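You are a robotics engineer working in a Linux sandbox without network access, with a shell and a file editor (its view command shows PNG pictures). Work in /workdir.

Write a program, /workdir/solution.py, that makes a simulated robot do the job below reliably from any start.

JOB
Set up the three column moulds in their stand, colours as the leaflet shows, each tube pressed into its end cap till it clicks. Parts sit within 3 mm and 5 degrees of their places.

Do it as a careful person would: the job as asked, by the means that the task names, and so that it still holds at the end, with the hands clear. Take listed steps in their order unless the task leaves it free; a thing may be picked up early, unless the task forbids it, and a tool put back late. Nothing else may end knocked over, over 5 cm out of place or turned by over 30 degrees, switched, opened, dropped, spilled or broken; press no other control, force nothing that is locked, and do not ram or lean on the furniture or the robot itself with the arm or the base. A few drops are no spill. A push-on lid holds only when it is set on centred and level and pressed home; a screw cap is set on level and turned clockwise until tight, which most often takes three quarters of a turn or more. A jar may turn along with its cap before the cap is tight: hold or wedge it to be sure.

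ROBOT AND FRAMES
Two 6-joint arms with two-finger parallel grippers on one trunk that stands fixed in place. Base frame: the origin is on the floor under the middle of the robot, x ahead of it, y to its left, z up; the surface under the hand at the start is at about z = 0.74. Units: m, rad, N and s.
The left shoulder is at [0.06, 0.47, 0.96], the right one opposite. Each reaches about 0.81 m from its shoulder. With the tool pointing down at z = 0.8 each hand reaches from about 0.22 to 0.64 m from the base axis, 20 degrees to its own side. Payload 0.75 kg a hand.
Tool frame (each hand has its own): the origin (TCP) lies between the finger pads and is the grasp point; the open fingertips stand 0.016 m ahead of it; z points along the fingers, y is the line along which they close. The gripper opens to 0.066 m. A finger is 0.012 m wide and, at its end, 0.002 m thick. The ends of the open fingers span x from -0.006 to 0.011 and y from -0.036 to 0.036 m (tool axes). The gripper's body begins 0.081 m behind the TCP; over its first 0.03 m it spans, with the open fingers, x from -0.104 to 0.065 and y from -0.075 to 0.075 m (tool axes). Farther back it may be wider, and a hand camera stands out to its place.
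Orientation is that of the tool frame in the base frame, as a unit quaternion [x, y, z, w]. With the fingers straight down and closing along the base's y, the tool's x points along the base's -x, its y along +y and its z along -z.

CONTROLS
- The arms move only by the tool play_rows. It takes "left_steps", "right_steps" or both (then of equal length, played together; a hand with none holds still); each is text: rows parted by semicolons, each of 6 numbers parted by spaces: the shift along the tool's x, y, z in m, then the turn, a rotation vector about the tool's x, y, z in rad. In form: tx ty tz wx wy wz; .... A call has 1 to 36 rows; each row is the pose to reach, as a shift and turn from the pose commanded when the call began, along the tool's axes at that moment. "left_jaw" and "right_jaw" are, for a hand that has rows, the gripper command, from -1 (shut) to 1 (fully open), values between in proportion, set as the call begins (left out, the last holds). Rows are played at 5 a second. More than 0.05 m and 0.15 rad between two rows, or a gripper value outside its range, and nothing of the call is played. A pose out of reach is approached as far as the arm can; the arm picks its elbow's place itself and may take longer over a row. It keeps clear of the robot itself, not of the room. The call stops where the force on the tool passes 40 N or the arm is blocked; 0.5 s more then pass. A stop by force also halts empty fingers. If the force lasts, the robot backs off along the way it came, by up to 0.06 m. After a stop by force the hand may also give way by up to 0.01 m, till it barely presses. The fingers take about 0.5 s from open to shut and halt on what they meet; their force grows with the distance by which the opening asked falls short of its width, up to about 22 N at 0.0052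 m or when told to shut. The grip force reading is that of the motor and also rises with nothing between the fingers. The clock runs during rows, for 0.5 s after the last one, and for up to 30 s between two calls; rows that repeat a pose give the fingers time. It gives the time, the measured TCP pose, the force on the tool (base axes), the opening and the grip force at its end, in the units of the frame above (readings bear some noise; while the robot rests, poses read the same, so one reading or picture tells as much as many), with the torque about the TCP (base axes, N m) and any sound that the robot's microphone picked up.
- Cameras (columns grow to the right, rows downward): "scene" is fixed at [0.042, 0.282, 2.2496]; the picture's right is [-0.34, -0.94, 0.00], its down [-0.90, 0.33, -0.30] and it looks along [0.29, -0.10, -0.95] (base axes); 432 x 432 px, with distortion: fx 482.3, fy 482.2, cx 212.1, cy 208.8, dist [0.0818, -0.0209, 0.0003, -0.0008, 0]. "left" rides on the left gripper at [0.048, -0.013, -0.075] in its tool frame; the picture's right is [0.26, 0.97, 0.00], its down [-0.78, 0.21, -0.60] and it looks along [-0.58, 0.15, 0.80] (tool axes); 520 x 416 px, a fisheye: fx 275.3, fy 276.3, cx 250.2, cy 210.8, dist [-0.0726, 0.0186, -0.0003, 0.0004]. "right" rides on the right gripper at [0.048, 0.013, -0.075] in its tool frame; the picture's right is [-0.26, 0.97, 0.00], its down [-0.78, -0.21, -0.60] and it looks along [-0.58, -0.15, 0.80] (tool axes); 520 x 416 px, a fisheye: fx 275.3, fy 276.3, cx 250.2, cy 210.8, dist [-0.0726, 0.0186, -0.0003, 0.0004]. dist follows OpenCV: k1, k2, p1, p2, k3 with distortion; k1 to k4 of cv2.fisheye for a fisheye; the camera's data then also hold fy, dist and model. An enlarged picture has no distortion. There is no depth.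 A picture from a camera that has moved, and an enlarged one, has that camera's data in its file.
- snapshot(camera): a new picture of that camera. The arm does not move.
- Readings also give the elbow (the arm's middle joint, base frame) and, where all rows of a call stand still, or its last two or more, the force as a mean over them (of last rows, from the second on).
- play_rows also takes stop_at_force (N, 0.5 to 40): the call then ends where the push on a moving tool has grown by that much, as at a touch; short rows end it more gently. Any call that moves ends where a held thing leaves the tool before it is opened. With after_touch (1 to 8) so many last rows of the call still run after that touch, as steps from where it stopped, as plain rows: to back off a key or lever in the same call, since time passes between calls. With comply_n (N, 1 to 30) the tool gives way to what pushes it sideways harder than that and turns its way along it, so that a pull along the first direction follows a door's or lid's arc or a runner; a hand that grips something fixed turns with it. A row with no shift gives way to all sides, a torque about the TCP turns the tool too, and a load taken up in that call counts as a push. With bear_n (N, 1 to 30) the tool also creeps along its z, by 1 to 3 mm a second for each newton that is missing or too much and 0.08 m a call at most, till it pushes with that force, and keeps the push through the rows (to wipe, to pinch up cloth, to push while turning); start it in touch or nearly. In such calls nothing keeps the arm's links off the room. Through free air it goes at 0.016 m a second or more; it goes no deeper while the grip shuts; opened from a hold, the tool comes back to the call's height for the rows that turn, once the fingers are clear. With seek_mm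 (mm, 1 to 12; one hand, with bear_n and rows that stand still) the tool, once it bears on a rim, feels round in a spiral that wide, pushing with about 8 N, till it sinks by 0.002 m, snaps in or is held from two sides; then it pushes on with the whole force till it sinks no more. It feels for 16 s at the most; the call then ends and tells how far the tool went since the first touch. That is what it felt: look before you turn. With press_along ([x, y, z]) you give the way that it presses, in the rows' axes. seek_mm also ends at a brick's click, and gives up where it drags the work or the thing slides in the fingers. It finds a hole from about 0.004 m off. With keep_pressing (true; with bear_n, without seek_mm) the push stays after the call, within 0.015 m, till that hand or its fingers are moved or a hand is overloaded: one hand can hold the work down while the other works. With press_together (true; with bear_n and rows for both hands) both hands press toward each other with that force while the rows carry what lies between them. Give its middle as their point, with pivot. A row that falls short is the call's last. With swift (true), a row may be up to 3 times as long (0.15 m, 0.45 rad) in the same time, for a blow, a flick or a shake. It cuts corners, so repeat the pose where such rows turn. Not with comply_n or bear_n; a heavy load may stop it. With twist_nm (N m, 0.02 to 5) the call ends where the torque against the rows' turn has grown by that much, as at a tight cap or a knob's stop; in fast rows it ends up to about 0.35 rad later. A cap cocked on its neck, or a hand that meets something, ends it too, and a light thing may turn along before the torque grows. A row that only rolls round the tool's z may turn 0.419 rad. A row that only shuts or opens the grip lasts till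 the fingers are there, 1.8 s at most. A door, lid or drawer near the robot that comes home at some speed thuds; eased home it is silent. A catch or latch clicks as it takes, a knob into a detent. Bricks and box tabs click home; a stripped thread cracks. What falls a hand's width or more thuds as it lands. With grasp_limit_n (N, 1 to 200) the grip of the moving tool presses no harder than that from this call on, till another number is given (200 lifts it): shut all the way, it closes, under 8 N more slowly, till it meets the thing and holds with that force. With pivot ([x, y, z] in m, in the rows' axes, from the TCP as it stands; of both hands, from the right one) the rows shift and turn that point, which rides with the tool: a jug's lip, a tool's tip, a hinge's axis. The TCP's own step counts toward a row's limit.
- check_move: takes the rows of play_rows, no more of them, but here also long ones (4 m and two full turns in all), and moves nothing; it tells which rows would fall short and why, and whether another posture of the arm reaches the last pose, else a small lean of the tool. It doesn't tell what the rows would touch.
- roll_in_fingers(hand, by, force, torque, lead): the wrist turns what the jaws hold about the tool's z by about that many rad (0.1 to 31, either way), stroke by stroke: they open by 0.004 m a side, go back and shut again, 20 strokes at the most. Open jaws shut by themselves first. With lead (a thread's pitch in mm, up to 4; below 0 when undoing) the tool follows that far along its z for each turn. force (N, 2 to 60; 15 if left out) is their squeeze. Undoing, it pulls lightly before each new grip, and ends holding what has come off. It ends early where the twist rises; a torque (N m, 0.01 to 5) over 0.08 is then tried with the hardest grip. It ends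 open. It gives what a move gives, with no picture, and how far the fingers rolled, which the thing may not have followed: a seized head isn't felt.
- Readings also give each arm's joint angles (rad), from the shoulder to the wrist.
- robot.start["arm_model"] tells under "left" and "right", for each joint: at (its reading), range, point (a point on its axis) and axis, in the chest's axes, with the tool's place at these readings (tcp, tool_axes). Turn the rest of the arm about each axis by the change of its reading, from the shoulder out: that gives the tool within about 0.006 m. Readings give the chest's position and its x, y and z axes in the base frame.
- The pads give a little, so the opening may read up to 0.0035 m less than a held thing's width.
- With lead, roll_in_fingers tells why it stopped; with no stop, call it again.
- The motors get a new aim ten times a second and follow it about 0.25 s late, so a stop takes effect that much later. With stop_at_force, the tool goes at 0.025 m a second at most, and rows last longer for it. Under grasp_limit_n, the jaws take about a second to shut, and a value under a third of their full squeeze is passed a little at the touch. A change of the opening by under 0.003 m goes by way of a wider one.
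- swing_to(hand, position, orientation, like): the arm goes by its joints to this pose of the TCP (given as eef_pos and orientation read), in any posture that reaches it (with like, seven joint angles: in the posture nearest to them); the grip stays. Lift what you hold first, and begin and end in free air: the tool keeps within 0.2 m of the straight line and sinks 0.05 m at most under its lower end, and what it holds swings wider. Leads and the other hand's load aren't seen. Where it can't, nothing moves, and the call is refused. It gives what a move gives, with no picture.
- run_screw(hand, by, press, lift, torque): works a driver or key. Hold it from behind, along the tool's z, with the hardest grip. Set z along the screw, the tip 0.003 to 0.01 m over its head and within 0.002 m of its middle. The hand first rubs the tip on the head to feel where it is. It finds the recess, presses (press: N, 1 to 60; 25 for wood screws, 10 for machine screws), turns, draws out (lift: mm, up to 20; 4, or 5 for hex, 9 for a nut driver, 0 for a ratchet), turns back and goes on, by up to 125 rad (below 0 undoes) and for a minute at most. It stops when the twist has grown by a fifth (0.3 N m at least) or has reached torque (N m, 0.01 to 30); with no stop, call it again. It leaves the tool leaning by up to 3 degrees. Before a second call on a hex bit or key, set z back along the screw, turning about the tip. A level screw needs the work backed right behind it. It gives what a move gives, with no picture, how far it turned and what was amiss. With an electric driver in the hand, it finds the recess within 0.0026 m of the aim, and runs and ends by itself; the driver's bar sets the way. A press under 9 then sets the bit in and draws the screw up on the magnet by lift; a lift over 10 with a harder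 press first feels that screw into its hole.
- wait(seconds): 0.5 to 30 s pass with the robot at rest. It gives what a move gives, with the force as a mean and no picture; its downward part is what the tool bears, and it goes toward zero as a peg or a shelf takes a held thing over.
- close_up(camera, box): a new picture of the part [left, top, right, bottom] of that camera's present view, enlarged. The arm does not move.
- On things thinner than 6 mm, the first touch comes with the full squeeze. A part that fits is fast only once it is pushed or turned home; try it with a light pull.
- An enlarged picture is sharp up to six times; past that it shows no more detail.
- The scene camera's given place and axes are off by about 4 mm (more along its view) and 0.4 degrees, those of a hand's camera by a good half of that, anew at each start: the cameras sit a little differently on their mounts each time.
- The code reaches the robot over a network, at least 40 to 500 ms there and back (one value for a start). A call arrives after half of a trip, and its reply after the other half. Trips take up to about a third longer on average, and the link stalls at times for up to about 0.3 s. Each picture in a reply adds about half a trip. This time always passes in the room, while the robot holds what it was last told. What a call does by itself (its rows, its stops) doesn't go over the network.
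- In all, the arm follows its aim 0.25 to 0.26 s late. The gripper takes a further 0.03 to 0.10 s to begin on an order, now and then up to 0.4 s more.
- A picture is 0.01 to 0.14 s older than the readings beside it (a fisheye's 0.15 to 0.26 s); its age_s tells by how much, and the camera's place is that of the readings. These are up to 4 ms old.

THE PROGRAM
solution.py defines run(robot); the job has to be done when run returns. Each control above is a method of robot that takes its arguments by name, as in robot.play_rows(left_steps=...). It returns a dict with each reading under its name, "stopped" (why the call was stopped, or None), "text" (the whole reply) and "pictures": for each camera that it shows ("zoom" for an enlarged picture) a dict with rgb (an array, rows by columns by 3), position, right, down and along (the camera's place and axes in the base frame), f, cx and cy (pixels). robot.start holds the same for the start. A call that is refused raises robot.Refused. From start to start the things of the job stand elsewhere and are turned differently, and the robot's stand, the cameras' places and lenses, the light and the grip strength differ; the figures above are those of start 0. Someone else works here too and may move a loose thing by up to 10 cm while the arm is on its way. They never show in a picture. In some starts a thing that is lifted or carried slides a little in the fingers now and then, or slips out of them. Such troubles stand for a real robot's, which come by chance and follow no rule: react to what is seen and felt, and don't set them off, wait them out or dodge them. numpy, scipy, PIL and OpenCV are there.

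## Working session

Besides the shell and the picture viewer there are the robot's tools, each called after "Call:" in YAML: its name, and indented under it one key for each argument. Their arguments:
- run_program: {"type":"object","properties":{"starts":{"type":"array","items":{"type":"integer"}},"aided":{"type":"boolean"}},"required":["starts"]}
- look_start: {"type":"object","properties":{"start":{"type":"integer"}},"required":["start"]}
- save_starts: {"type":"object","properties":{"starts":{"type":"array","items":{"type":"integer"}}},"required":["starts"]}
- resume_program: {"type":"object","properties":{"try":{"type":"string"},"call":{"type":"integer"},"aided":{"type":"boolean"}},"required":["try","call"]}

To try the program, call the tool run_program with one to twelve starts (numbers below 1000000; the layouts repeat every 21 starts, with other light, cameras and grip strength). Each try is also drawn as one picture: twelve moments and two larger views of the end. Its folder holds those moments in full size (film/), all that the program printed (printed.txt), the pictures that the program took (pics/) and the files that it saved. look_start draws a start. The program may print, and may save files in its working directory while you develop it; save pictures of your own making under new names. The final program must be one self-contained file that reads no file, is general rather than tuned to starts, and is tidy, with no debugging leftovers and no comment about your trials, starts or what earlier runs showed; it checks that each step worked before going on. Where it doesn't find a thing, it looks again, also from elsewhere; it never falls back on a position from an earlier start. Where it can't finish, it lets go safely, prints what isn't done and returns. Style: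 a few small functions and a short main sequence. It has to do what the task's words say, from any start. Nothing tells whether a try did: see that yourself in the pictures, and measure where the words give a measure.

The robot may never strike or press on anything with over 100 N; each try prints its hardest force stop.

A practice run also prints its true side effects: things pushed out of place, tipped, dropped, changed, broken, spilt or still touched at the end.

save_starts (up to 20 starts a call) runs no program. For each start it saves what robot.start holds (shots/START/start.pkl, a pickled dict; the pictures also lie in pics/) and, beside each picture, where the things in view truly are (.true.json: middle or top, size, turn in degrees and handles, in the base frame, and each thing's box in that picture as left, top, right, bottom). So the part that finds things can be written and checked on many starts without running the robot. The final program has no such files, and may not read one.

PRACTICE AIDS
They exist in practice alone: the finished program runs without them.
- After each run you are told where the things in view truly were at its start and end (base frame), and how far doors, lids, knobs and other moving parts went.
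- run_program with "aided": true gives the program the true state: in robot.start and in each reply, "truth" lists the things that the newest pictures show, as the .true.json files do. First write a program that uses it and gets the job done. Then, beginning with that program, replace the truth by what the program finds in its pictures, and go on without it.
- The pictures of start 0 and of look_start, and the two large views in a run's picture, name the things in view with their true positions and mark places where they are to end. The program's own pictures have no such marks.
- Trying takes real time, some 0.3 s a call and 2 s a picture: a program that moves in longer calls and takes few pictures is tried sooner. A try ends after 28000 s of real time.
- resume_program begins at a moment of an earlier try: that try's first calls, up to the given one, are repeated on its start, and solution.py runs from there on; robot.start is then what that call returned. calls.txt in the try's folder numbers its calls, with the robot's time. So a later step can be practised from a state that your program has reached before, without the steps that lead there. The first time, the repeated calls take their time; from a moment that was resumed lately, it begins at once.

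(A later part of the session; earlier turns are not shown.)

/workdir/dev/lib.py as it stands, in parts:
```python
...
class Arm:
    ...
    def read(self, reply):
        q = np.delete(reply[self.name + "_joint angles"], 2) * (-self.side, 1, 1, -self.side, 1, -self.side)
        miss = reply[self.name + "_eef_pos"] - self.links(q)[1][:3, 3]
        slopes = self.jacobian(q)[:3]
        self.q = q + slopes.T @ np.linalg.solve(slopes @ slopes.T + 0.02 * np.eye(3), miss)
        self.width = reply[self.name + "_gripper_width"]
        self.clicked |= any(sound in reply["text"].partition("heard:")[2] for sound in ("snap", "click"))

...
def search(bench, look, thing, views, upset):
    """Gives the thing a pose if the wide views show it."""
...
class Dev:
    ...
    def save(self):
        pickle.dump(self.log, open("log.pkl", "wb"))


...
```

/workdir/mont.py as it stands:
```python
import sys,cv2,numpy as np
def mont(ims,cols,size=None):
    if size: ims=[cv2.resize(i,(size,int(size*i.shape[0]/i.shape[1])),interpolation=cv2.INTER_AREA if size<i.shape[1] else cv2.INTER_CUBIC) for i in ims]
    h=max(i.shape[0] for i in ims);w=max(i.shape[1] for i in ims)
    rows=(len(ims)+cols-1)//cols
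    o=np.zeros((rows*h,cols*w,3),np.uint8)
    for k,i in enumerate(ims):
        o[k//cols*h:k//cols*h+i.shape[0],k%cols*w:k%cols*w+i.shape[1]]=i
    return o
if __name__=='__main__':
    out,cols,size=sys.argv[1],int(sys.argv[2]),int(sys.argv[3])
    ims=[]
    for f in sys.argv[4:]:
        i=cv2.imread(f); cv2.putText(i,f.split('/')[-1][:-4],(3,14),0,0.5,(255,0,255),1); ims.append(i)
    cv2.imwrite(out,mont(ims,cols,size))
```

```bash
cd /workdir; cat src/e_plan.py; cat dev/o1.py; head -5 runs/041_start4020/calls.txt | cut -c1-300; wc -l runs/041_start4020/calls.txt; ls runs/041_start4020; ls runs/041_start4020/pics | sed -n '1,6p'
```

```text
# ---------------------------------------------------------------- planning

# Ways to hold a part: place on it (y, z in mm), mm ahead of the TCP, least and most degrees off its axis, cost.
HOLDS = {"cap": [(0, 19, 8, 0, 56, 0), (0, 6, 8, 128, 144, 1)],
         "guide": [(0, 17.5, 8, 0, 48, 0), (0, 11.5, 8, 128, 144, 1)],
         "tube": [(0, 102, 5, 0, 64, 0), (0, 84, 4, 56, 104, 1), (0, 26, 4, 88, 136, 2)],
         "rod": [(0, 132, 4, 24, 80, 0), (0, 105, 12, 48, 96, 2), (0, 45, 10, 64, 144, 3)],
         "yoke": [(y, 8, 8, 0, 48, 0) for y in (-PITCH / 2, PITCH / 2)]}
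# What a part goes into or over on its way down, and how high over its seat it is when it gets there.
GATES = {"cap": [("stand", 0.0078)], "yoke": [("stand", 0.021)], "tube": [("yoke", 0.066), ("cap", 0.02)],
         "rod": [("tube", 0.11)], "guide": [("rod", 0.042), ("tube", 0.008)]}
RISE, HOVER = 0.04, 0.006
# Where parts may be set down between two moves, in mm ahead of the board's middle.
ON_BOARD, BEFORE_BOARD = (-118, 118), (-183, -183)
Plan = namedtuple("Plan", "cost arm hold pick_spin put_spin goal")


def gape(part):
    return min(OPEN, WIDTH[part.kind] + 0.024)


def room(things, points):
    """How much room the points have to the things and the table."""
    low, high = points.reshape(-1, 3).min(0), points.reshape(-1, 3).max(0)
    near = [t for t in things if t.kind not in ROUND or norm(t.middle - t.middle.clip(low, high)) < 0.11]
    return np.minimum(distance([TRUNK, *near], points), points[..., 2] - TABLE_Z)


def strain(q):
    """How awkward postures are; infinite if they are out of reach."""
    _, lift, elbow, twist, pitch, roll = np.moveaxis(q, -1, 0)
    cost = (np.exp((0.7 - elbow) / 0.14) + np.exp((elbow - 2.6) / 0.1) + np.exp((lift - 1.15) / 0.03)
            + np.exp((0.27 - pitch) / 0.08) + 0.15 * twist ** 2 + 0.06 * roll ** 2 + np.exp((abs(roll) - 2.9) / 0.06))
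    return np.nan_to_num(cost, nan=np.inf)


def crowding(things, arm, q, opening):
    """How near the arm comes to things in these postures; infinite if it would touch."""
    gaps = room(things, arm.body(q, opening))
    gaps[..., 2 * len(FINGER):] -= 0.006
    return np.where(gaps.min(-1) < -0.001, np.inf, 0.5 * np.exp(-gaps / 0.004).sum(-1))


def holds(kind):
    for y, z, ahead, least, most, cost in HOLDS[kind]:
        for lean in {k * a for a in range(least, most + 1, 8) for k in (-1, 1)}:
            hold = shift((0, y * MM, z * MM)) @ turn(Y, np.pi - np.radians(lean)) @ shift((-4 * MM, 0, -ahead * MM))
            yield hold, cost + ((abs(lean) - 24) / 60) ** 2


def headroom(bench, part, pose):
    """How far straight up from the pose the part is free to be carried."""
    free = bench.seat(part.kind, 1)[2, 3] + GATES[part.kind][0][1] + 0.02
    in_stand = min(norm((bench.seat(part.kind, slot) - pose)[:2, 3]) for slot in range(3)) < 0.015
    return max(RISE, in_stand * (free - pose[2, 3]))


def plan_move(bench, arm, part, start, goal):
    """The best way for the arm to take the part from the start and lower it into the goal."""
    things = bench.things(part)
    spins = turn(Z, np.arange(0, 2 * np.pi, np.pi / 18 if part.kind in ROUND else np.pi))
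    ends = [shift(np.outer((0, 0.5, 1), Z * headroom(bench, part, pose)))[:, None] @ pose @ spins
            for pose in (start, shift(Z * 0.002) @ goal)]
    options, seating = [], headroom(bench, part, goal) > RISE
    for hold, cost in holds(part.kind):
        blind = seating and part.kind == "rod" and hold[0, 2] < 0  # the fingers hide the stand from their camera
        postures = np.array([arm.solve(poses @ hold) for poses in ends])
        costs = strain(postures).max(1) + (cost + 4 * blind + bench.whim()) / 2
        options.append((costs.min(1).sum(), hold, postures, costs))
    best = Plan(np.inf, arm, None, None, None, goal)
    for bound, hold, postures, costs in sorted(options, key=lambda option: option[0]):
        if bound >= best.cost:
            break
        for q, cost in zip(postures, costs):
            cost[cost < np.inf] += crowding(things, arm, q[:, cost < np.inf], gape(part)).max(0)
        if costs.min(1).sum() < best.cost:
            best = Plan(costs.min(1).sum(), arm, hold, *spins[costs.argmin(1)], goal)
    return best


def free_poses(bench, part, arms, attitude, count, strip=ON_BOARD):
    """A few empty and level places for the part in that attitude, handy for the arms."""
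    spots = apply(bench.board.pose, block(strip, (-390, 390), (0, 0), 20) * MM)
    centred = shift(-part.at(attitude).middle * (1, 1, 0)) @ attitude
    ground = spots[:, None] + surface(part.at(centred))[::2] * (1, 1, 0)
    on_board = (abs(apply(inv(bench.board.pose), ground)[..., :2]) / MM < SHAPES["board"][0].size).all(2)
    battens = Thing("battens", "wooden", bench.board.pose @ shift((-0.085, 0, 0)))
    space = distance([TRUNK, battens, *bench.things(part, bench.board)], ground + Z * 0.004).min(1)
    stretch = np.max([abs(norm((spots - arm.shoulder)[:, :2], axis=1) - 0.45) for arm in arms], axis=0)
    cost = stretch + 0.2 * np.exp(-space / 0.02)
    chosen = []
    for k in np.argsort(cost):
        if len(set(on_board[k])) == 1 and space[k] > 0.01 and all(norm(spots[k] - spot) > 0.04 for spot in chosen):
            chosen.append(spots[k])
    return [bench.rested(part.at(shift(spot) @ centred)) for spot in chosen[:count]]


def plan_next(bench, part, goal):
    """The part's next move: into its goal, else upright to where a hand can take it on, else laid another way."""
    def best(plans):
        return min(plans, key=lambda plan: plan.cost, default=Plan(np.inf, *[None] * 5))

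    def by_way_of(pose, onward):
        plan = plan_move(bench, near, part, part.pose, pose)
        return plan._replace(cost=plan.cost + 3 + onward(pose).cost) if plan.cost < np.inf else plan

    def finish(pose):
        return best(plan_move(bench, arm, part, pose, goal) for arm in bench.arms)

    def stand_up(pose):
        uprights = free_poses(bench, part, [near], np.eye(4), 2)
        return best(plan_move(bench, near, part, pose, upright) for upright in uprights)

    near, far = (min(bench.arms, key=lambda arm: norm(arm.shoulder - pose[:3, 3])) for pose in (part.pose, goal))
    plan = finish(part.pose) if tilt(part.pose) < 0.7 or part.kind == "yoke" else best([])
    for kinds, bearable, strip in ((ROUND, 5, ON_BOARD), (SQUAT, 12, BEFORE_BOARD)):
        if part.kind in kinds and plan.cost > bearable:
            stops = free_poses(bench, part, (near, far), np.eye(4), 4, strip)
            plan = best([plan, *(by_way_of(pose, finish) for pose in stops)])
    if plan.cost == np.inf and part.kind in ROUND:
        lying = turn(Z, np.arange(8) * np.pi / 4) @ turn(Y, LYING[part.kind])
        stops = [pose for attitude in lying for pose in free_poses(bench, part, [near], attitude, 2)]
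        plan = best(by_way_of(pose, stand_up) for pose in stops)
    if plan.cost == np.inf:
        raise Setback(f"no hand can take the {part} where it is")
    DEV.say("plan", part, plan)  #DEV
    return plan


def spaced(arm, corners, easing):
    """Postures along the way through the corners, a row apart; at both ends the steps grow and shrink by the easing."""
    tools = arm.tool(corners)
    lengths = [max(norm(difference(a, b)[:3]) / 0.034, norm(p - q) / 0.15, 0.01)
               for a, b, p, q in zip(tools, tools[1:], corners, corners[1:])]
    marks = np.r_[0, np.cumsum(lengths)]
    steps = np.minimum(1, easing * np.minimum(k := np.arange(1, int(marks[-1] + 1 / easing) + 1), k[::-1]))
    return np.stack([np.interp(np.cumsum(steps) / steps.sum() * marks[-1], marks, joint) for joint in corners.T], 1)


def travel(bench, arm, goal):
    """Takes the arm, with what it holds, to a posture by the shortest of some detours that is clear."""
    if abs(goal - arm.q).max() < 0.03:
        return
    things, other = bench.things(), cKDTree(arm.other.body(arm.other.q))
    load = surface(arm.held.at(arm.grip)) if arm.held else np.zeros((1, 3))

    def gaps(path):
        points = np.concatenate([arm.body(path), apply(arm.tool(path), load)], 1)
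        to_other = other.query(points[:, ::3], distance_upper_bound=0.08)[0]
        return np.minimum(room(things, points).min(1), to_other.min(1) - 0.03)

    def detours(q):
        inward = -apply(turn(Z, q[0]), X)
        moves = [Z * up + inward * back for up in (0, 0.03, 0.06, 0.1, 0.15, 0.21) for back in (0, 0.05, 0.13)][1:]
        return [q, *(p for p in arm.solve(shift(moves) @ arm.tool(q)) if abs(p - q).max() < 1.5)]

    ways = [np.array([arm.q, a, b, goal]) for a in detours(arm.q) for b in detours(goal)]
    ends, end_gaps, best = arm.tool(ways[0][::3])[:, None, :3, 3], gaps(ways[0][::3])[:, None], (-np.inf, None)
    for way in sorted(ways, key=lambda way: norm(np.diff(way, axis=0) * (1, 1, 1, 0.3, 0.3, 0.3), axis=1).sum()):
        path = spaced(arm, way, 0.08)
        wanted = (end_gaps - 0.003 + 0.15 * norm(arm.tool(path)[:, :3, 3] - ends, axis=2)).min(0).clip(None, 0.025)
        best = max(best, (((gaps(path) - wanted) / wanted.clip(0.006)).min(), way), key=lambda option: option[0])
        if best[0] >= 0:
            break
    DEV.say("travel", arm.name, "spare %.2f" % best[0])  #DEV
    if best[0] < -0.85:
        raise Setback(f"the {arm.name} arm has no clear way")
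    arm.follow(spaced(arm, best[1], 0.3))


def park(bench, waist=WAISTS[0]):
    """Lifts the hands over all that may stand on the table and swings them aside."""
    for arm in sorted(bench.arms, key=lambda arm: -arm.tool()[2, 3]):
        low = TABLE_Z + 0.19 - arm.tool()[2, 3]
        if low > 0:
            arm.rise(low, low / 4)
        travel(bench, arm, arm.parked(waist))


def vantages(bench, arm, target, ranges, busy=np.full((1, 3), 9.0)):
    """Clear postures in which the arm's camera looks down at the target from one of the ranges."""
    sight = turn(Y, 0.25)[:3, :3] @ unit(-arm.mount[:3, 3])
    bearing = np.arctan2(*(target - arm.shoulder)[1::-1])
    attitudes = [*product((0.15, 0.3, 0.45, 0.6), (0,)), *product((0.85, 1.0, 1.15), (-2.8, 2.8))]
    aims = [shift(target) @ turn(Z, bearing + side) @ turn(Y, np.pi - lean) @ turn(Z, roll)
            for side in np.arange(-0.75, 0.8, 0.25) for lean, roll in attitudes]
    q = arm.solve(np.array([aim @ shift(-arm.mount[:3, 3] - reach * sight) for aim in aims for reach in ranges]))
    q = q[strain(q) < 2.5]
    points = arm.body(q, OPEN)[:, ::2]
    to_busy = cKDTree(busy).query(points, distance_upper_bound=0.1)[0]
    return q[(room(bench.things(), points).min(1) > 0.025) & (to_busy.min(1) > 0.065)]


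def calibrate(bench, arm):
    """Finds how the hand's camera sits by its fingers, then how the arm's readings are off by views of the stand."""
    travel(bench, arm.other, arm.other.parked())
    options = vantages(bench, arm, bench.stand.middle, (0.26, 0.33, 0.4))
    chosen = [options[np.argmax(arm.tool(options)[:, 2, 3] - abs(options[:, 5]))]]
    while len(chosen) < 3:
        novelty = norm(options[:, None] - chosen, axis=2).min(1)
        chosen.append(options[np.argmax(novelty - 9 * (options[:, 5] * arm.side < -2))])
    for q in chosen:
        travel(bench, arm, q)
        if not arm.sightings:
            view = close_up(bench.robot, arm.name, arm.mount, 0 * Z, 0.055)
            fingers = Thing("fingers", "black", np.eye(4))
            fit = locate(view, fingers, loose(0.003, 0.002), 0.007, (), depths_and_rolls(view, fingers, 0.06, 0))
            DEV.say("fingers", fit)  #DEV
            arm.mount = inv(fit.pose) @ arm.mount if fit.share > 0.6 else arm.mount
        steady(bench, arm, arm.look(bench.stand.middle, 0.16), rough=True)
    if len(arm.sightings) < 2:
        raise Setback(f"the {arm.name} camera does not find the stand")


def steady(bench, arm, view, rough=False):
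    """Corrects the pose of a view of the arm's camera by the stand in it; tells whether the stand was made out."""
    stand, screens = bench.fixture(), [t for t in bench.screens(bench.stand) if t.slot is None]
    pose = view.pose
    passes = [(0.045, loose(0.02, 0.1), 0.06, 0.12)] * rough + [(0.01, loose(0.003, 0.01), 0, 0)]
    for spread, slack, depth, roll in passes:
        fit = locate(View(view.lens, pose), stand, slack, spread, screens, depths_and_rolls(view, stand, depth, roll))
        pose = stand.pose @ inv(fit.pose) @ pose
    DEV.say("steady", view.lens.get("number"), arm.name, "s%.2f n%d" % fit[1:3], difference(pose @ inv(arm.mount), arm.tool()))  #DEV
    if fit.share < 0.45:
        return False
    view.pose = pose
    if fit.count > 100:
        arm.learn(pose)
    return True
from lib import *
import json,sys
from PIL import Image
def pic(n):
    j=json.load(open(f'/workdir/runs/041_start4020/pics/{n}_zoom.json'));j['rgb']=np.array(Image.open(f'/workdir/runs/041_start4020/pics/{n}_zoom.png').convert('RGB'));return j
S=shift((.552,.02,BOARD_Z))
rel=lambda k,s: shift(np.array([0,(1-s)*PITCH,SEAT[k]])*MM)
riders=[Thing('yoke','wooden',rel('yoke',1))]+[Thing(k,'',rel(k,s)) for k in ROUND for s in (0,1)]
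stand=Thing('stand','wooden',S,riders=riders)
things={k:Thing(k,'',S@rel(k,2)) for k in ROUND}
corr={}
for n0 in (472,475,479,483,488,491,495,503,522,556):
  for c in (0,1):
    n=n0+c;j=pic(n);raw=View(j).pose;pose=corr.get(c,np.eye(4))@raw
    for spread,slack,depth,roll in [(0.045, loose(0.02, 0.1), 0.06, 0.12)]*(c not in corr)+[(0.01, loose(0.003, 0.01), 0, 0)]:
        v=View(j,pose);fit=locate(v,stand,slack,spread,list(things.values()),depths_and_rolls(v,stand,depth,roll));pose=S@inv(fit.pose)@pose
    corr[c]=pose@inv(raw);v=View(j,pose)
    g=max((locate(v,things['guide'].at(shift(Z*z)@things['guide'].pose),loose(.004,.1),.01,(),leans(.1)) for z in ((.048,.06) if n0 in (472,556) else (.004,.01,.016))),key=lambda f:f.count)
    G=things['guide'].at(g.pose);scr=[G,*(r.at(S@r.pose) for r in riders)]
    t=locate(v,things['tube'],loose(.004,.1),.006,scr,leans(.08,.16))
    print(n,'LR'[c],'stand s%.2f n%d'%fit[1:3],'guide s%.2f'%g.share,DEV.fmt(offset(g.pose,things['guide'].pose)),'tube top s%.2f n%d'%t[1:3],DEV.fmt(offset(t.pose@shift(Z*.11),things['tube'].pose@shift(Z*.11))),'cam',np.round(raw[:3,3]*1000,1) if c else '')
1 5.9 s play_rows
2 13.2 s play_rows
3 13.4 s close_up
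4 13.9 s close_up
5 14.3 s close_up
864 runs/041_start4020/calls.txt
calls.txt
film
film.png
pics
printed.txt
solution.py
000_left.json
000_left.png
000_right.json
000_right.png
000_scene.json
000_scene.png
```

```bash
cd /workdir; sed -n '395,450p' runs/041_start4020/calls.txt | cut -c1-110
```

```text
395 1051.5 s close_up
396 1056.4 s play_rows
397 1058.0 s play_rows
398 1058.3 s close_up
399 1058.7 s close_up
400 1069.5 s play_rows
401 1069.8 s close_up
402 1070.3 s close_up
403 1075.3 s play_rows
404 1076.9 s play_rows
405 1078.5 s play_rows
406 1080.8 s play_rows
407 1081.0 s close_up
408 1081.5 s close_up
409 1090.2 s play_rows
410 1091.7 s play_rows
411 1092.0 s close_up
412 1095.5 s play_rows
413 1095.8 s close_up
414 1098.3 s play_rows
415 1099.9 s play_rows
416 1102.1 s play_rows
417 1109.4 s play_rows
418 1112.7 s play_rows
419 1113.0 s close_up
420 1113.5 s close_up
421 1118.2 s play_rows
422 1118.5 s close_up
423 1118.9 s close_up
424 1129.5 s play_rows
425 1129.8 s close_up
426 1130.2 s close_up
427 1134.8 s play_rows
428 1135.1 s close_up
429 1135.7 s close_up
430 1146.2 s play_rows
431 1154.3 s play_rows
432 1154.6 s close_up
433 1155.1 s close_up
434 1159.5 s play_rows
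435 1161.1 s play_rows
436 1161.5 s close_up
437 1161.9 s close_up
438 1172.4 s play_rows
439 1180.4 s play_rows
440 1180.8 s close_up
441 1181.2 s close_up
442 1185.5 s play_rows
443 1185.8 s close_up
444 1186.3 s close_up
445 1197.0 s play_rows
446 1205.0 s play_rows
447 1205.4 s close_up
448 1205.9 s close_up
449 1210.1 s play_rows
450 1211.8 s play_rows
```

```bash
cd /workdir/runs/041_start4020/pics; ls | grep zoom.png | awk -F_ '$1>=455 && $1<=560 {printf "%s ", $1}'; cd /workdir; python3 mont.py /tmp/m.png 3 520 runs/041_start4020/pics/{479,483,491,480,484,492}_zoom.png
```

```text
457 459 466 467 469 470 472 473 475 476 479 480 483 484 488 489 491 492 495 496 499 500 503 504 507 508 510 511 514 515 518 519 522 523 535 536 537 538 539 540 541 544 546 553 554 556 557 
```

View /tmp/m.png

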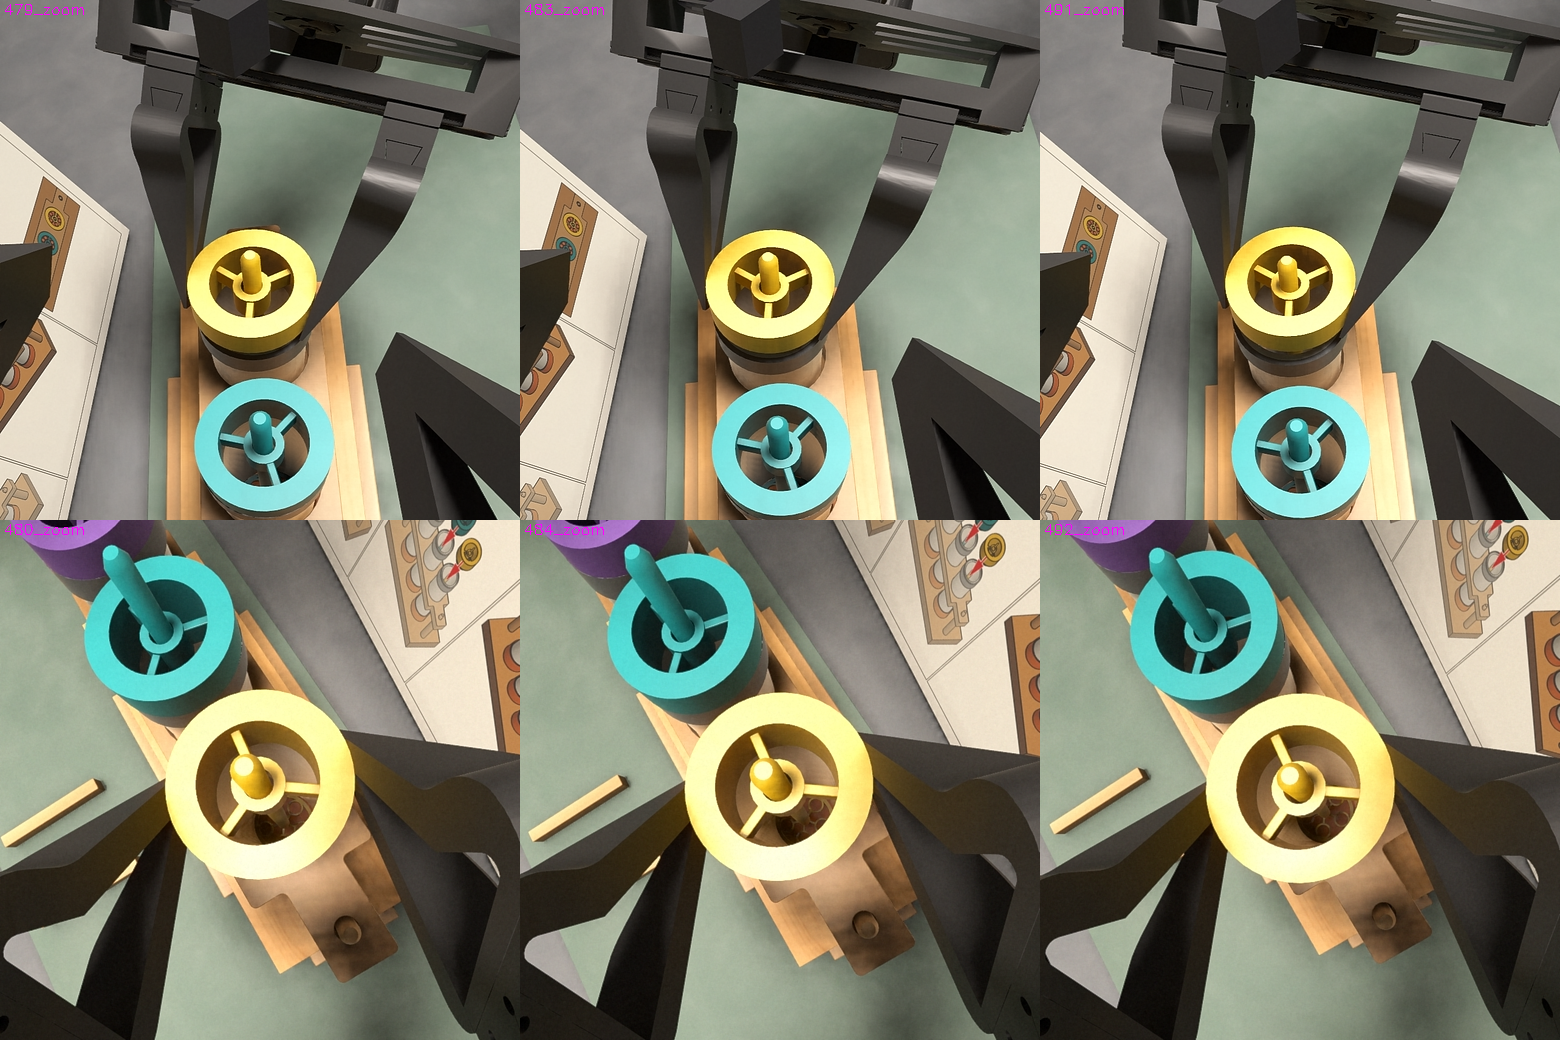

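```bash
cd /workdir; python3 - <<'E'
from PIL import Image, ImageDraw
import numpy as np
ns=[466,469,472,475,479,483,491,495]
W=400
out=Image.new('RGB',(W*4,W*2))
for i,n in enumerate(ns):
    im=Image.open(f'runs/041_start4020/pics/{n}_zoom.png').convert('RGB')
    a=np.array(im).astype(float)/255
    im=Image.fromarray((a**0.6*255).astype('uint8')).crop((160,200,350,390)).resize((W,W),Image.LANCZOS)
    ImageDraw.Draw(im).text((2,2),str(n),fill='magenta')
    out.paste(im,(i%4*W,i//4*W))
out.save('/tmp/m.png')
E
```

```text
(no output)
```

View /tmp/m.png

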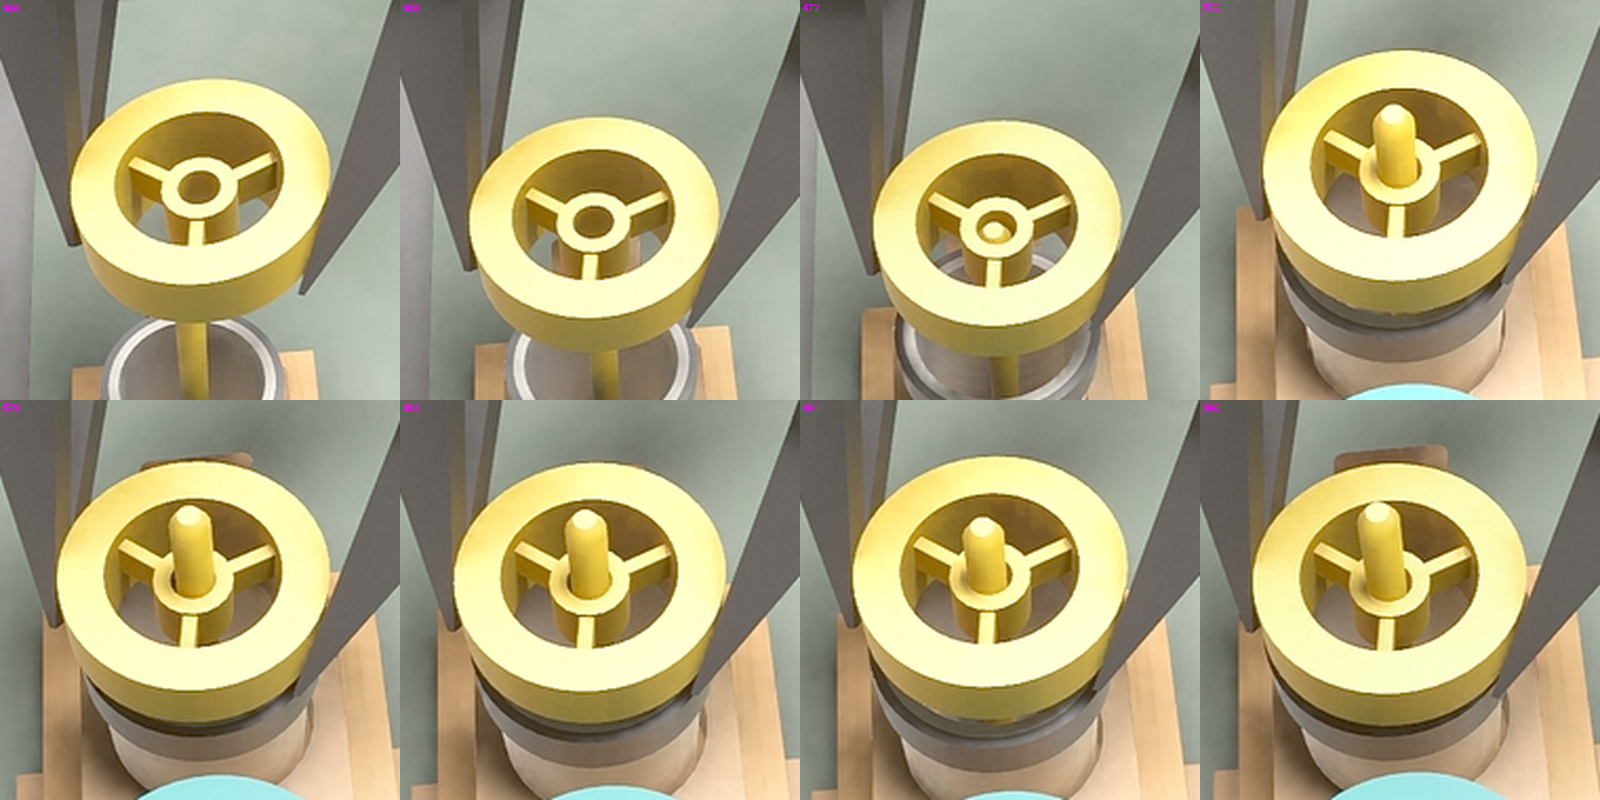

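```bash
cd /workdir/dev; export OMP_NUM_THREADS=1; time python3 o1.py; cd ..; python3 mont.py /tmp/m.png 4 400 runs/041_start4020/pics/{466,472,499,503,507,514,522,556}_zoom.png
```

```text
472 L stand s0.77 n197 guide s0.79 <-2.3 -0.0 30.8|-1.0 -1.0 0.0> tube top s0.90 n114 <-0.7 -0.3 0.1|-0.0 -0.3 0.0> cam 
473 R stand s0.60 n277 guide s0.28 <-1.1 -5.8 59.5|4.1 -1.8 0.0> tube top s0.32 n-2 <-2.5 9.7 4.9|-0.7 0.1 0.0> cam [545.9 -69.2 999.9]
475 L stand s0.73 n204 guide s0.75 <-2.0 0.5 12.4|-0.3 -1.1 0.0> tube top s0.77 n60 <-0.5 -1.0 -2.3|2.1 0.0 -0.0> cam 
476 R stand s0.64 n260 guide s0.81 <-1.8 0.5 12.7|-0.1 -1.1 0.0> tube top s0.83 n12 <-1.9 -1.6 -1.0|0.7 -0.9 0.0> cam [546.3 -69.5 981.7]
479 L stand s0.78 n234 guide s0.80 <1.3 3.3 9.7|0.2 -1.7 0.0> tube top s0.81 n48 <1.0 0.2 -2.1|2.7 0.6 -0.0> cam 
480 R stand s0.63 n243 guide s0.82 <1.6 3.1 9.6|0.7 -1.8 0.0> tube top s0.81 n10 <-0.0 1.3 -1.9|-0.7 0.1 0.0> cam [548.3 -68.3 977.5]
483 L stand s0.78 n228 guide s0.79 <0.4 1.4 10.4|0.1 -0.6 0.0> tube top s0.78 n50 <1.0 -0.5 -2.2|1.6 0.4 -0.0> cam 
484 R stand s0.63 n237 guide s0.81 <0.4 1.2 10.5|0.3 -0.7 0.0> tube top s1.00 n15 <3.1 0.2 -1.5|-0.2 1.4 0.0> cam [549.2 -69.4 979. ]
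488 L stand s0.79 n237 guide s0.79 <1.1 4.1 7.1|2.7 -2.0 0.0> tube top s0.88 n52 <0.8 1.9 0.9|-1.0 -0.0 0.0> cam 
489 R stand s0.63 n237 guide s0.79 <1.4 4.2 7.5|3.2 -1.8 0.0> tube top s0.89 n16 <4.1 2.2 -2.1|-1.2 1.9 0.0> cam [549.5 -68.5 975.4]
491 L stand s0.79 n225 guide s0.78 <-0.5 0.7 13.6|-0.6 -0.8 0.0> tube top s0.87 n74 <0.5 0.4 0.5|0.0 -0.3 0.0> cam 
492 R stand s0.67 n273 guide s0.81 <-0.1 0.9 14.0|-0.1 -0.5 0.0> tube top s0.87 n12 <0.9 -1.7 2.1|0.8 0.4 -0.0> cam [550.  -65.6 983.5]
495 L stand s0.75 n218 guide s0.77 <1.4 3.3 6.5|0.4 -1.7 0.0> tube top s0.86 n53 <2.0 2.3 0.5|-0.8 0.5 0.0> cam 
496 R stand s0.61 n210 guide s0.79 <1.7 3.1 6.6|0.6 -1.5 0.0> tube top s0.50 n5 <3.1 -0.4 -2.0|0.1 1.4 -0.0> cam [550.7 -64.4 975.6]
503 L stand s0.76 n226 guide s0.78 <1.2 2.7 6.6|0.2 -1.4 0.0> tube top s0.87 n55 <1.9 1.7 0.4|-0.3 0.5 0.0> cam 
504 R stand s0.64 n233 guide s0.80 <1.4 2.3 6.5|0.3 -1.4 0.0> tube top s0.93 n12 <5.0 1.4 -2.9|-0.7 2.2 0.0> cam [550.7 -64.8 975.7]
522 L stand s0.77 n233 guide s0.77 <1.1 1.8 6.4|-0.3 -1.3 0.0> tube top s0.87 n55 <1.7 0.9 0.3|-0.2 0.4 0.0> cam 
523 R stand s0.66 n243 guide s0.77 <1.2 1.5 6.5|0.2 -1.2 0.0> tube top s0.93 n13 <4.4 0.1 -3.7|-0.1 2.0 0.0> cam [551.2 -64.7 975.7]
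556 L stand s0.72 n161 guide s0.78 <-1.5 1.1 48.2|-1.0 -0.9 0.0> tube top s0.90 n112 <1.3 -2.6 6.1|2.9 3.8 -0.0> cam 
557 R stand s0.51 n207 guide s0.80 <-0.3 1.4 48.9|-0.5 -0.6 0.0> tube top s0.52 n13 <4.4 -0.5 -0.3|0.6 2.3 -0.0> cam [ 551.2  -68.  1019.3]
real	0m27.267s
user	0m27.136s
sys	0m0.100s
```

View /tmp/m.png

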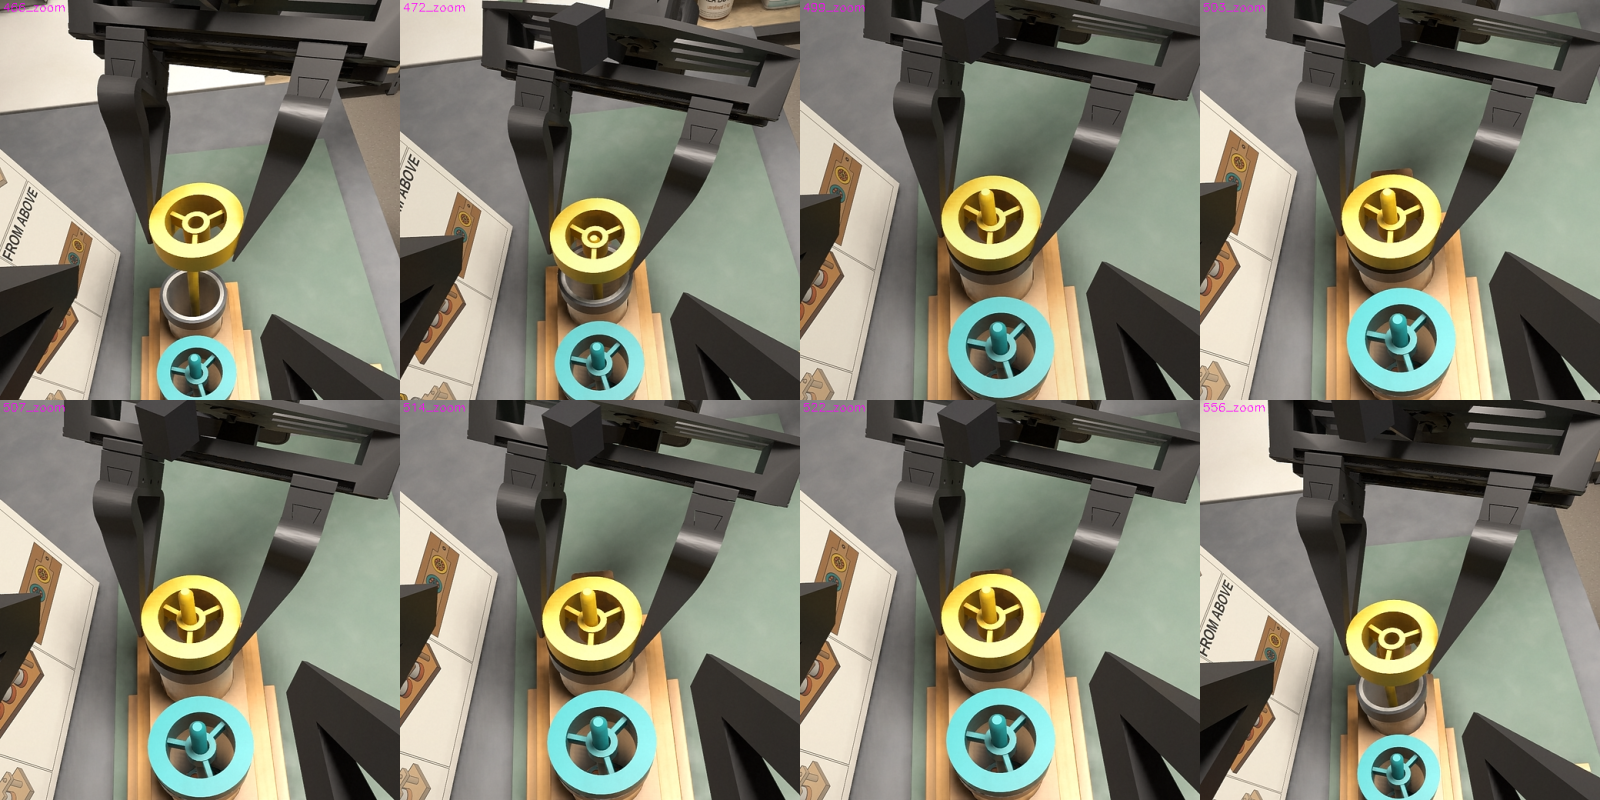

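```bash
cd /workdir/dev; export OMP_NUM_THREADS=1; cat s9.py; python3 - <<'E'
import glob,re,pickle,numpy as np
for d in sorted(glob.glob('/workdir/runs/0*')):
    r=d.split('/')[-1]
    if not '026'<=r[:3]<='039': continue
    try: L=open(d+'/trace.txt').read().split('\n')
    except: continue
    log=None
    for i,l in enumerate(L):
        if 'DEEPER' in l or 'MISSED' in l and not any('DEEPER' in x for x in L[max(0,i-9):i]):
            if log is None: log=pickle.load(open(d+'/log.pkl','rb'))
            n=int(l.split()[0][1:])
            f=[e for e in log if e[2]=='follow' and e[0]<=n][-1]
            q0=f[4][0];out=np.array([np.cos(q0),np.sin(q0)]);side=np.array([-out[1],out[0]])
            v=lambda s: np.array([float(x) for x in re.search(r'<([^>]*)>',s).group(1).replace('|',' ').split()])
            o=lambda a:'out%5.1f side%5.1f z%5.1f t%3.1f'%(a[:2]@out,a[:2]@side,a[2],np.hypot(*a[3:5]))
            if 'DEEPER' in l:
                pre=[x for x in L[:i] if ' OFF ' in x][-1];j=next((j for j in range(i,len(L)) if ' OFF ' in L[j]),None)
                if j is None: continue
                print(r[:3],r[9:].ljust(6),f[3][0],' '.join(pre.split()[5:7]).ljust(11),'pre',o(v(pre)),'| 1st',o(v(l)),'| 2nd',o(v(L[j])),'MISS' if 'MISSED' in L[j+1] else '')
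            else:
                pre,post=[x for x in L[:i] if ' OFF ' in x][-2:]
                print(r[:3],r[9:].ljust(6),f[3][0],' '.join(pre.split()[5:7]).ljust(11),'pre',o(v(pre)),'| only',o(v(post)),'MISS')
E
```

```text
"""wriggle statistics: shoulder direction of a straight descent vs. miss"""
from ld import *
import glob,re,os
rows=[]
for d in sorted(sum((glob.glob(f'/workdir/runs/{p}_start*') for p in sys.argv[1:]),[])):
    r=Run(os.path.basename(d));tr=open(d+'/trace.txt').read().split('\n')
    st=pickle.load(open(d+'/start.pkl','rb'))
    class R: start=st
    arms={h:Arm(R,h) for h in ('left','right')}
    calls={e[0]:e for e in r.notes('call')}
    for e in r.notes('follow'):
        n,h,goal,step,miss,free=e[0],e[3],e[4],e[5],e[6],e[-1]
        k=calls[n][4];txt=k.get(h+'_steps','')
        if free or txt.count(';')<35: continue
        a=arms[h];dq=np.linalg.solve(a.jacobian(goal),np.r_[0,0,-.0085,0,0,0])
        after=[l for l in tr if l.startswith('#') and n<=int(l.split()[0][1:])<=n+4]
        off=[l for l in after if ' OFF ' in l]
        deeper=any('DEEPER' in l and l.startswith(f'#{n} ') for l in after);second=any('DEEPER' in l and l.startswith(f'#{n-1} ') for l in tr)
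        missed=any('MISSED' in l for l in after)
        if second or not off: continue
        w=off[0].split();rows.append((w[5]+'>'+w[6],dq[1]*1000,deeper,missed,e[9][2]*1000,os.path.basename(d),n,miss[1]*1000))
for kind in sorted({r[0] for r in rows}):
    for name,f in (('sh<6.3',lambda v:v<6.3),('sh>=6.3',lambda v:v>=6.3)):
        s=[r for r in rows if r[0]==kind and f(r[1])]
        if s: print(kind,name,len(s),'deeper',sum(r[2] for r in s),'missed',sum(r[3] for r in s),'dz mean %.1f sd %.1f'%(np.mean([r[4] for r in s]),np.std([r[4] for r in s])))
for r in rows:
    if r[3]: print(r[0],'sh %.1f'%r[1],r[2],'dz %.1f'%r[4],r[5],r[6],'shmiss %.0f'%r[7])
026 162    l rod tube    pre out -0.2 side  0.8 z  4.8 t0.1 | 1st out  0.6 side  1.1 z -6.3 t0.1 | 2nd out  0.4 side  1.4 z-16.7 t0.1 
033 1054   l tube cap    pre out  1.4 side -0.0 z  4.7 t1.0 | 1st out  1.2 side  0.3 z -3.2 t0.1 | 2nd out -3.1 side  0.5 z-15.8 t0.9 
033 1054   r rod tube    pre out  0.4 side -0.4 z  5.5 t0.1 | 1st out  0.5 side -0.4 z -3.4 t0.2 | 2nd out  1.8 side -0.4 z-14.4 t0.2 
033 1055   r rod tube    pre out  0.2 side -0.5 z  6.7 t0.1 | 1st out  2.3 side -2.0 z -4.1 t0.5 | 2nd out  0.9 side  0.6 z-22.1 t1.2 
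033 1073   l rod tube    pre out -0.1 side -0.8 z  6.8 t0.0 | 1st out  0.0 side -1.0 z -5.6 t0.2 | 2nd out -0.2 side -1.2 z-15.8 t0.6 
033 1169   l guide tube  pre out  0.1 side -0.4 z  6.6 t0.2 | 1st out  3.0 side  1.4 z -0.5 t1.0 | 2nd out  2.2 side  1.6 z -1.0 t1.3 MISS
037 214    r guide tube  pre out  1.3 side  0.4 z  4.0 t0.3 | 1st out  2.5 side  2.0 z -0.4 t0.9 | 2nd out  2.4 side  2.4 z  0.5 t0.9 MISS
037 215    r rod tube    pre out  0.2 side -0.5 z  6.3 t0.2 | only out  0.9 side  1.3 z -0.7 t0.4 MISS
037 218    l rod tube    pre out  1.5 side -1.0 z  6.7 t0.3 | 1st out  0.0 side -0.4 z -6.9 t0.0 | 2nd out -0.4 side  0.6 z-13.9 t0.6 
037 218    r rod tube    pre out  0.3 side  0.9 z  7.2 t0.4 | only out  0.5 side  0.7 z -3.1 t3.0 MISS
037 220    l rod tube    pre out  1.8 side  0.5 z  5.0 t0.1 | 1st out -0.1 side -0.1 z -7.0 t0.1 | 2nd out  0.8 side -0.2 z-12.5 t0.7 
037 232    l rod tube    pre out -1.2 side -0.4 z  5.6 t0.2 | only out -1.1 side  0.3 z -4.3 t0.3 MISS
039 150333 l cap stand   pre out -0.2 side -0.0 z  4.9 t0.4 | 1st out  2.8 side -0.3 z -0.7 t0.6 | 2nd out  1.0 side -0.3 z -6.8 t0.2 
039 150333 l rod tube    pre out  0.1 side -0.3 z  3.3 t0.3 | 1st out  0.2 side  0.3 z -6.8 t0.1 | 2nd out -0.3 side -0.0 z-16.0 t0.5 
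039 305529 l cap stand   pre out -0.5 side  0.8 z  4.2 t1.2 | 1st out  4.0 side  2.3 z -0.2 t0.9 | 2nd out  4.7 side  2.8 z -0.8 t6.4 MISS
039 305529 l cap stand   pre out  0.1 side -0.4 z  6.2 t1.8 | 1st out  4.6 side  2.3 z -1.3 t1.2 | 2nd out  4.0 side  1.8 z -1.4 t5.1 MISS
039 741973 l cap stand   pre out -0.4 side  0.0 z  5.3 t0.0 | 1st out  3.2 side -0.2 z -0.7 t0.6 | 2nd out  1.1 side  0.0 z -7.8 t0.4 
039 741973 l rod tube    pre out -1.7 side  0.4 z  3.0 t0.5 | 1st out  0.9 side -0.4 z -6.8 t0.1 | 2nd out  1.2 side  0.2 z-13.1 t0.6 
039 850084 l cap stand   pre out -0.3 side -0.4 z  2.6 t1.5 | 1st out  2.3 side  0.1 z -2.6 t0.7 | 2nd out  1.3 side -0.3 z -7.3 t1.6 
039 850084 r rod tube    pre out  0.1 side -0.5 z  5.9 t0.2 | 1st out  2.0 side  1.6 z  0.5 t0.7 | 2nd out  4.2 side  2.2 z  5.1 t2.0 MISS
039 850084 r rod tube    pre out  0.9 side  0.3 z  6.2 t0.1 | 1st out  3.7 side -1.7 z -0.5 t0.8 | 2nd out  5.8 side  2.9 z  0.1 t2.5 MISS
```

```bash
cd /workdir; sed -n 1,110p src/d_bench.py; tail -32 runs/041_start4020/calls.txt | tr '\n' ';'; ls runs/041_start4020/film; ls runs/041_start4020/pics | grep png | sort -n | tail -14 | tr '\n' ' '
```

```text
# ---------------------------------------------------------------- the bench as the scene camera shows it

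PAINTS = ("purple", "teal", "yellow")
BOARD_FROM_STAND = shift((-0.07, 0, 0))
BENCH_MIDDLE, TABLE_SPAN = np.array([0.52, 0.05, TABLE_Z]), (0.33, 0.63)
TRUNK = Thing("trunk", "black", shift(X * 0.06))
LEAFLET_LEAN = 1.03
SEAT = {"cap": 10.2, "yoke": 68.2, "tube": 14.2, "rod": 14.2, "guide": 116.4}  # mm over the stand's foot
LYING = {"cap": np.pi / 2, "guide": np.pi / 2, "tube": 1.545, "rod": 1.69}  # tilt of a part on its side
# A thing in a stance has one of its attitudes, give or take sway, and is about lift over the ground.
Stance = namedtuple("Stance", "trust attitudes sway lift", defaults=(0.002, 0))


class Bench:
    """What stands where."""

    def __init__(self, robot):
        self.robot, self.camera = robot, View(robot.start["pictures"]["scene"]).pose
        self.arms = left, right = Arm(robot, "left"), Arm(robot, "right")
        left.other, right.other = right, left
        self.stand, self.board = Thing("stand", "wooden"), Thing("board", "green")
        self.leaflet = Thing("leaflet", "white")
        self.parts = [Thing("yoke", "wooden"), *(Thing(*name) for name in [("cap", "orange"), ("tube", "white")] * 3),
                      *(Thing(kind, colour) for kind in ("guide", "rod") for colour in PAINTS)]
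        self.setbacks, self.dice = 0, np.random.default_rng(0)

    def whim(self):
        """A random cost that grows with each setback, so that the next try goes another way."""
        return self.dice.uniform(0, min(3, self.setbacks) / 2)

    def things(self, *without):
        without += tuple(arm.held for arm in self.arms)
        return [t for t in (self.stand, self.board, self.leaflet, *self.parts)
                if t.pose is not None and t not in without]

    def missing(self):
        return [t for t in (self.stand, self.leaflet, *self.parts) if t.pose is None]

    def fixture(self):
        """The stand with all that is seated in it."""
        seated = [t for t in self.parts if t.slot is not None]
        return replace(self.stand, riders=[t.at(inv(self.stand.pose) @ t.pose) for t in seated])

    def screens(self, *without):
        """All that may hide something, the hands and what they hold included."""
        things = [t for t in (self.stand, *self.parts) if t.pose is not None and t not in without]
        return things + [screen for arm in self.arms for screen in arm.screens(arm.q, arm.width)]

    def look(self, centre, radius):
        return close_up(self.robot, "scene", self.camera, np.asarray(centre, float), radius)

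    def seat(self, kind, slot):
        """Where a part belongs; slots count from the left."""
        return self.stand.pose @ shift(np.array([0, (1 - slot) * PITCH, SEAT[kind]]) * MM)

    def rested(self, thing, way=Z):
        """The thing's pose, moved along the way onto whatever is under it."""
        points = surface(thing)
        lowest = {"stand": BOARD_Z, "yoke": BOARD_Z + 0.01, "leaflet": BOARD_Z}.get(thing.kind, TABLE_Z)
        floor = np.full(len(points), lowest)
        for fixture in (self.board, self.stand) if thing.kind in SEAT else ():
            plate = SHAPES[fixture.kind][0]
            over = (abs(apply(inv(fixture.pose), points)[:, :2]) / MM + 5 < plate.size).all(1)
            floor[over] = floor[over].clip(BOARD_Z + plate.z1 * MM)
        return shift(way / way[2] * (floor - points[:, 2]).max()) @ thing.pose


def stances(kind):
    """The ways in which a thing may stand, lie, sit on another or lean, the likeliest first."""
    if kind == "leaflet":
        return [Stance(1, turn(Z, np.arange(-0.5, 0.51, 0.03)) @ turn(Y, -LEAFLET_LEAN), 0.03)]
    if kind in ROUND:
        level = usual = [np.eye(4)]
        upset = [Stance(1, [turn(v[3:]) for v in leans(0.27)[1:]], 0.2), Stance(0.9, [turn(Y, np.pi)]),
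                 Stance(1, turn(Z, np.arange(48) * np.pi / 24) @ turn(Y, LYING[kind]), 0.03)]
        askew = [[turn(v[3:]) for v in leans(*angles, count=32)[1:]]
                 for angles in np.arange(1, 16).reshape(5, 3) * np.pi / 16]
    else:
        level, usual = turn(Z, np.arange(-1.56, 1.6, 0.03)), turn(Z, np.arange(-0.21, 0.22, 0.03))
        upset, askew = [Stance(1, level, 0.03)], [[turn(v[3:]) @ pose for v in leans(0.2)[1:] for pose in level[::2]]]
    odd = [Stance(0.85, level, lift=lift) for lift in (0.03, 0.06, 0.09, 0.12)]
    odd += [Stance(0.85, some, 0.2, 0.005) for some in askew]
    return [Stance(1, usual, 0.03), *upset] if kind == "stand" else [Stance(1, usual), *upset, *odd]


def candidates(bench, view, thing, upset):
    """Scored poses at which the thing's outline and colour show in a wide view; once upset, it may lie anyhow."""
    seated = [t for t in bench.parts if t.slot is not None and t.kind != thing.kind]
    backdrop = [bench.stand, *seated] if upset else [bench.leaflet] if thing.kind == "tube" else []
    mask, step = view.mask(thing.colour, bench.things(bench.board, *backdrop)), 0.08 if thing.kind in ROUND else 0.2
    level = BOARD_Z + (0.015 if upset else HEIGHT[thing.kind] * MM / 2)
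    spots = view.on_level(np.argwhere(mask)[:, ::-1], level)
    cells, counts = np.unique(np.round(spots[:, :2] / step) * step, axis=0, return_counts=True)
    middle = BENCH_MIDDLE if bench.stand.pose is None else bench.stand.middle + X * 0.04
    cells = cells[(counts > 25) & (abs(cells - middle[:2]) - step / 2 < TABLE_SPAN).all(1)]
    likely = stances(thing.kind)[:None if upset else 1]
    attitudes = [a for stance in likely if not stance.lift for a in stance.attitudes]
    scored = [(0, shift((*cell, level) - thing.at(a).middle) @ a) for cell in cells for a in attitudes]
    for spread, grain in ((0.6 * step, 0.003), (0.015, 0.0015)):
        scored = match(view, thing, [pose for _, pose in scored], spread, mask=mask, grain=grain)[:30]
        scored = [(score, bench.rested(thing.at(pose), pose[:3, 3] - view.eye)) for score, pose in scored]
    return [(score, pose) for score, pose in scored if (abs(thing.at(pose).middle - middle)[:2] < TABLE_SPAN).all()]


def collar_right(view, thing):
    """The pose of the thing; a lying tube is turned end for end if its collar would be at the brighter end."""
    if thing.kind != "tube" or abs(thing.pose[2, 2]) > 0.4:
        return thing.pose
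833 2244.1 s close_up;834 2245.7 s close_up;835 2248.7 s play_rows;836 2249.1 s close_up;837 2249.5 s close_up;838 2251.0 s close_up;839 2260.4 s play_rows;840 2268.5 s play_rows;841 2268.8 s close_up;842 2269.3 s close_up;843 2270.9 s close_up;844 2274.6 s play_rows;845 2276.2 s play_rows;846 2277.8 s play_rows;847 2278.1 s close_up;848 2278.5 s close_up;849 2280.0 s close_up;850 2289.4 s play_rows;851 2297.4 s play_rows;852 2297.7 s close_up;853 2298.2 s close_up;854 2299.9 s close_up;855 2308.6 s play_rows;856 2311.0 s play_rows;857 2313.2 s play_rows;858 2315.5 s play_rows;859 2323.6 s play_rows;860 2326.0 s play_rows;861 2327.4 s play_rows;862 2329.7 s play_rows;863 2332.1 s play_rows;864 2333.5 s play_rows;00_0s.png
01_53s.png
02_132s.png
03_217s.png
04_332s.png
05_536s.png
06_755s.png
07_1172s.png
08_1384s.png
09_1630s.png
10_2013s.png
11_2334s.png
893_zoom.png 894_zoom.png 896_zoom.png 897_zoom.png 898_zoom.png 901_zoom.png 902_zoom.png 903_zoom.png 907_zoom.png 908_zoom.png 909_zoom.png 912_zoom.png 913_zoom.png 914_zoom.png 
```

```bash
cd /workdir; python3 mont.py /tmp/m.png 3 500 runs/041_start4020/film/11_2334s.png runs/041_start4020/pics/{912,913}_zoom.png
```

```text
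(no output)
```

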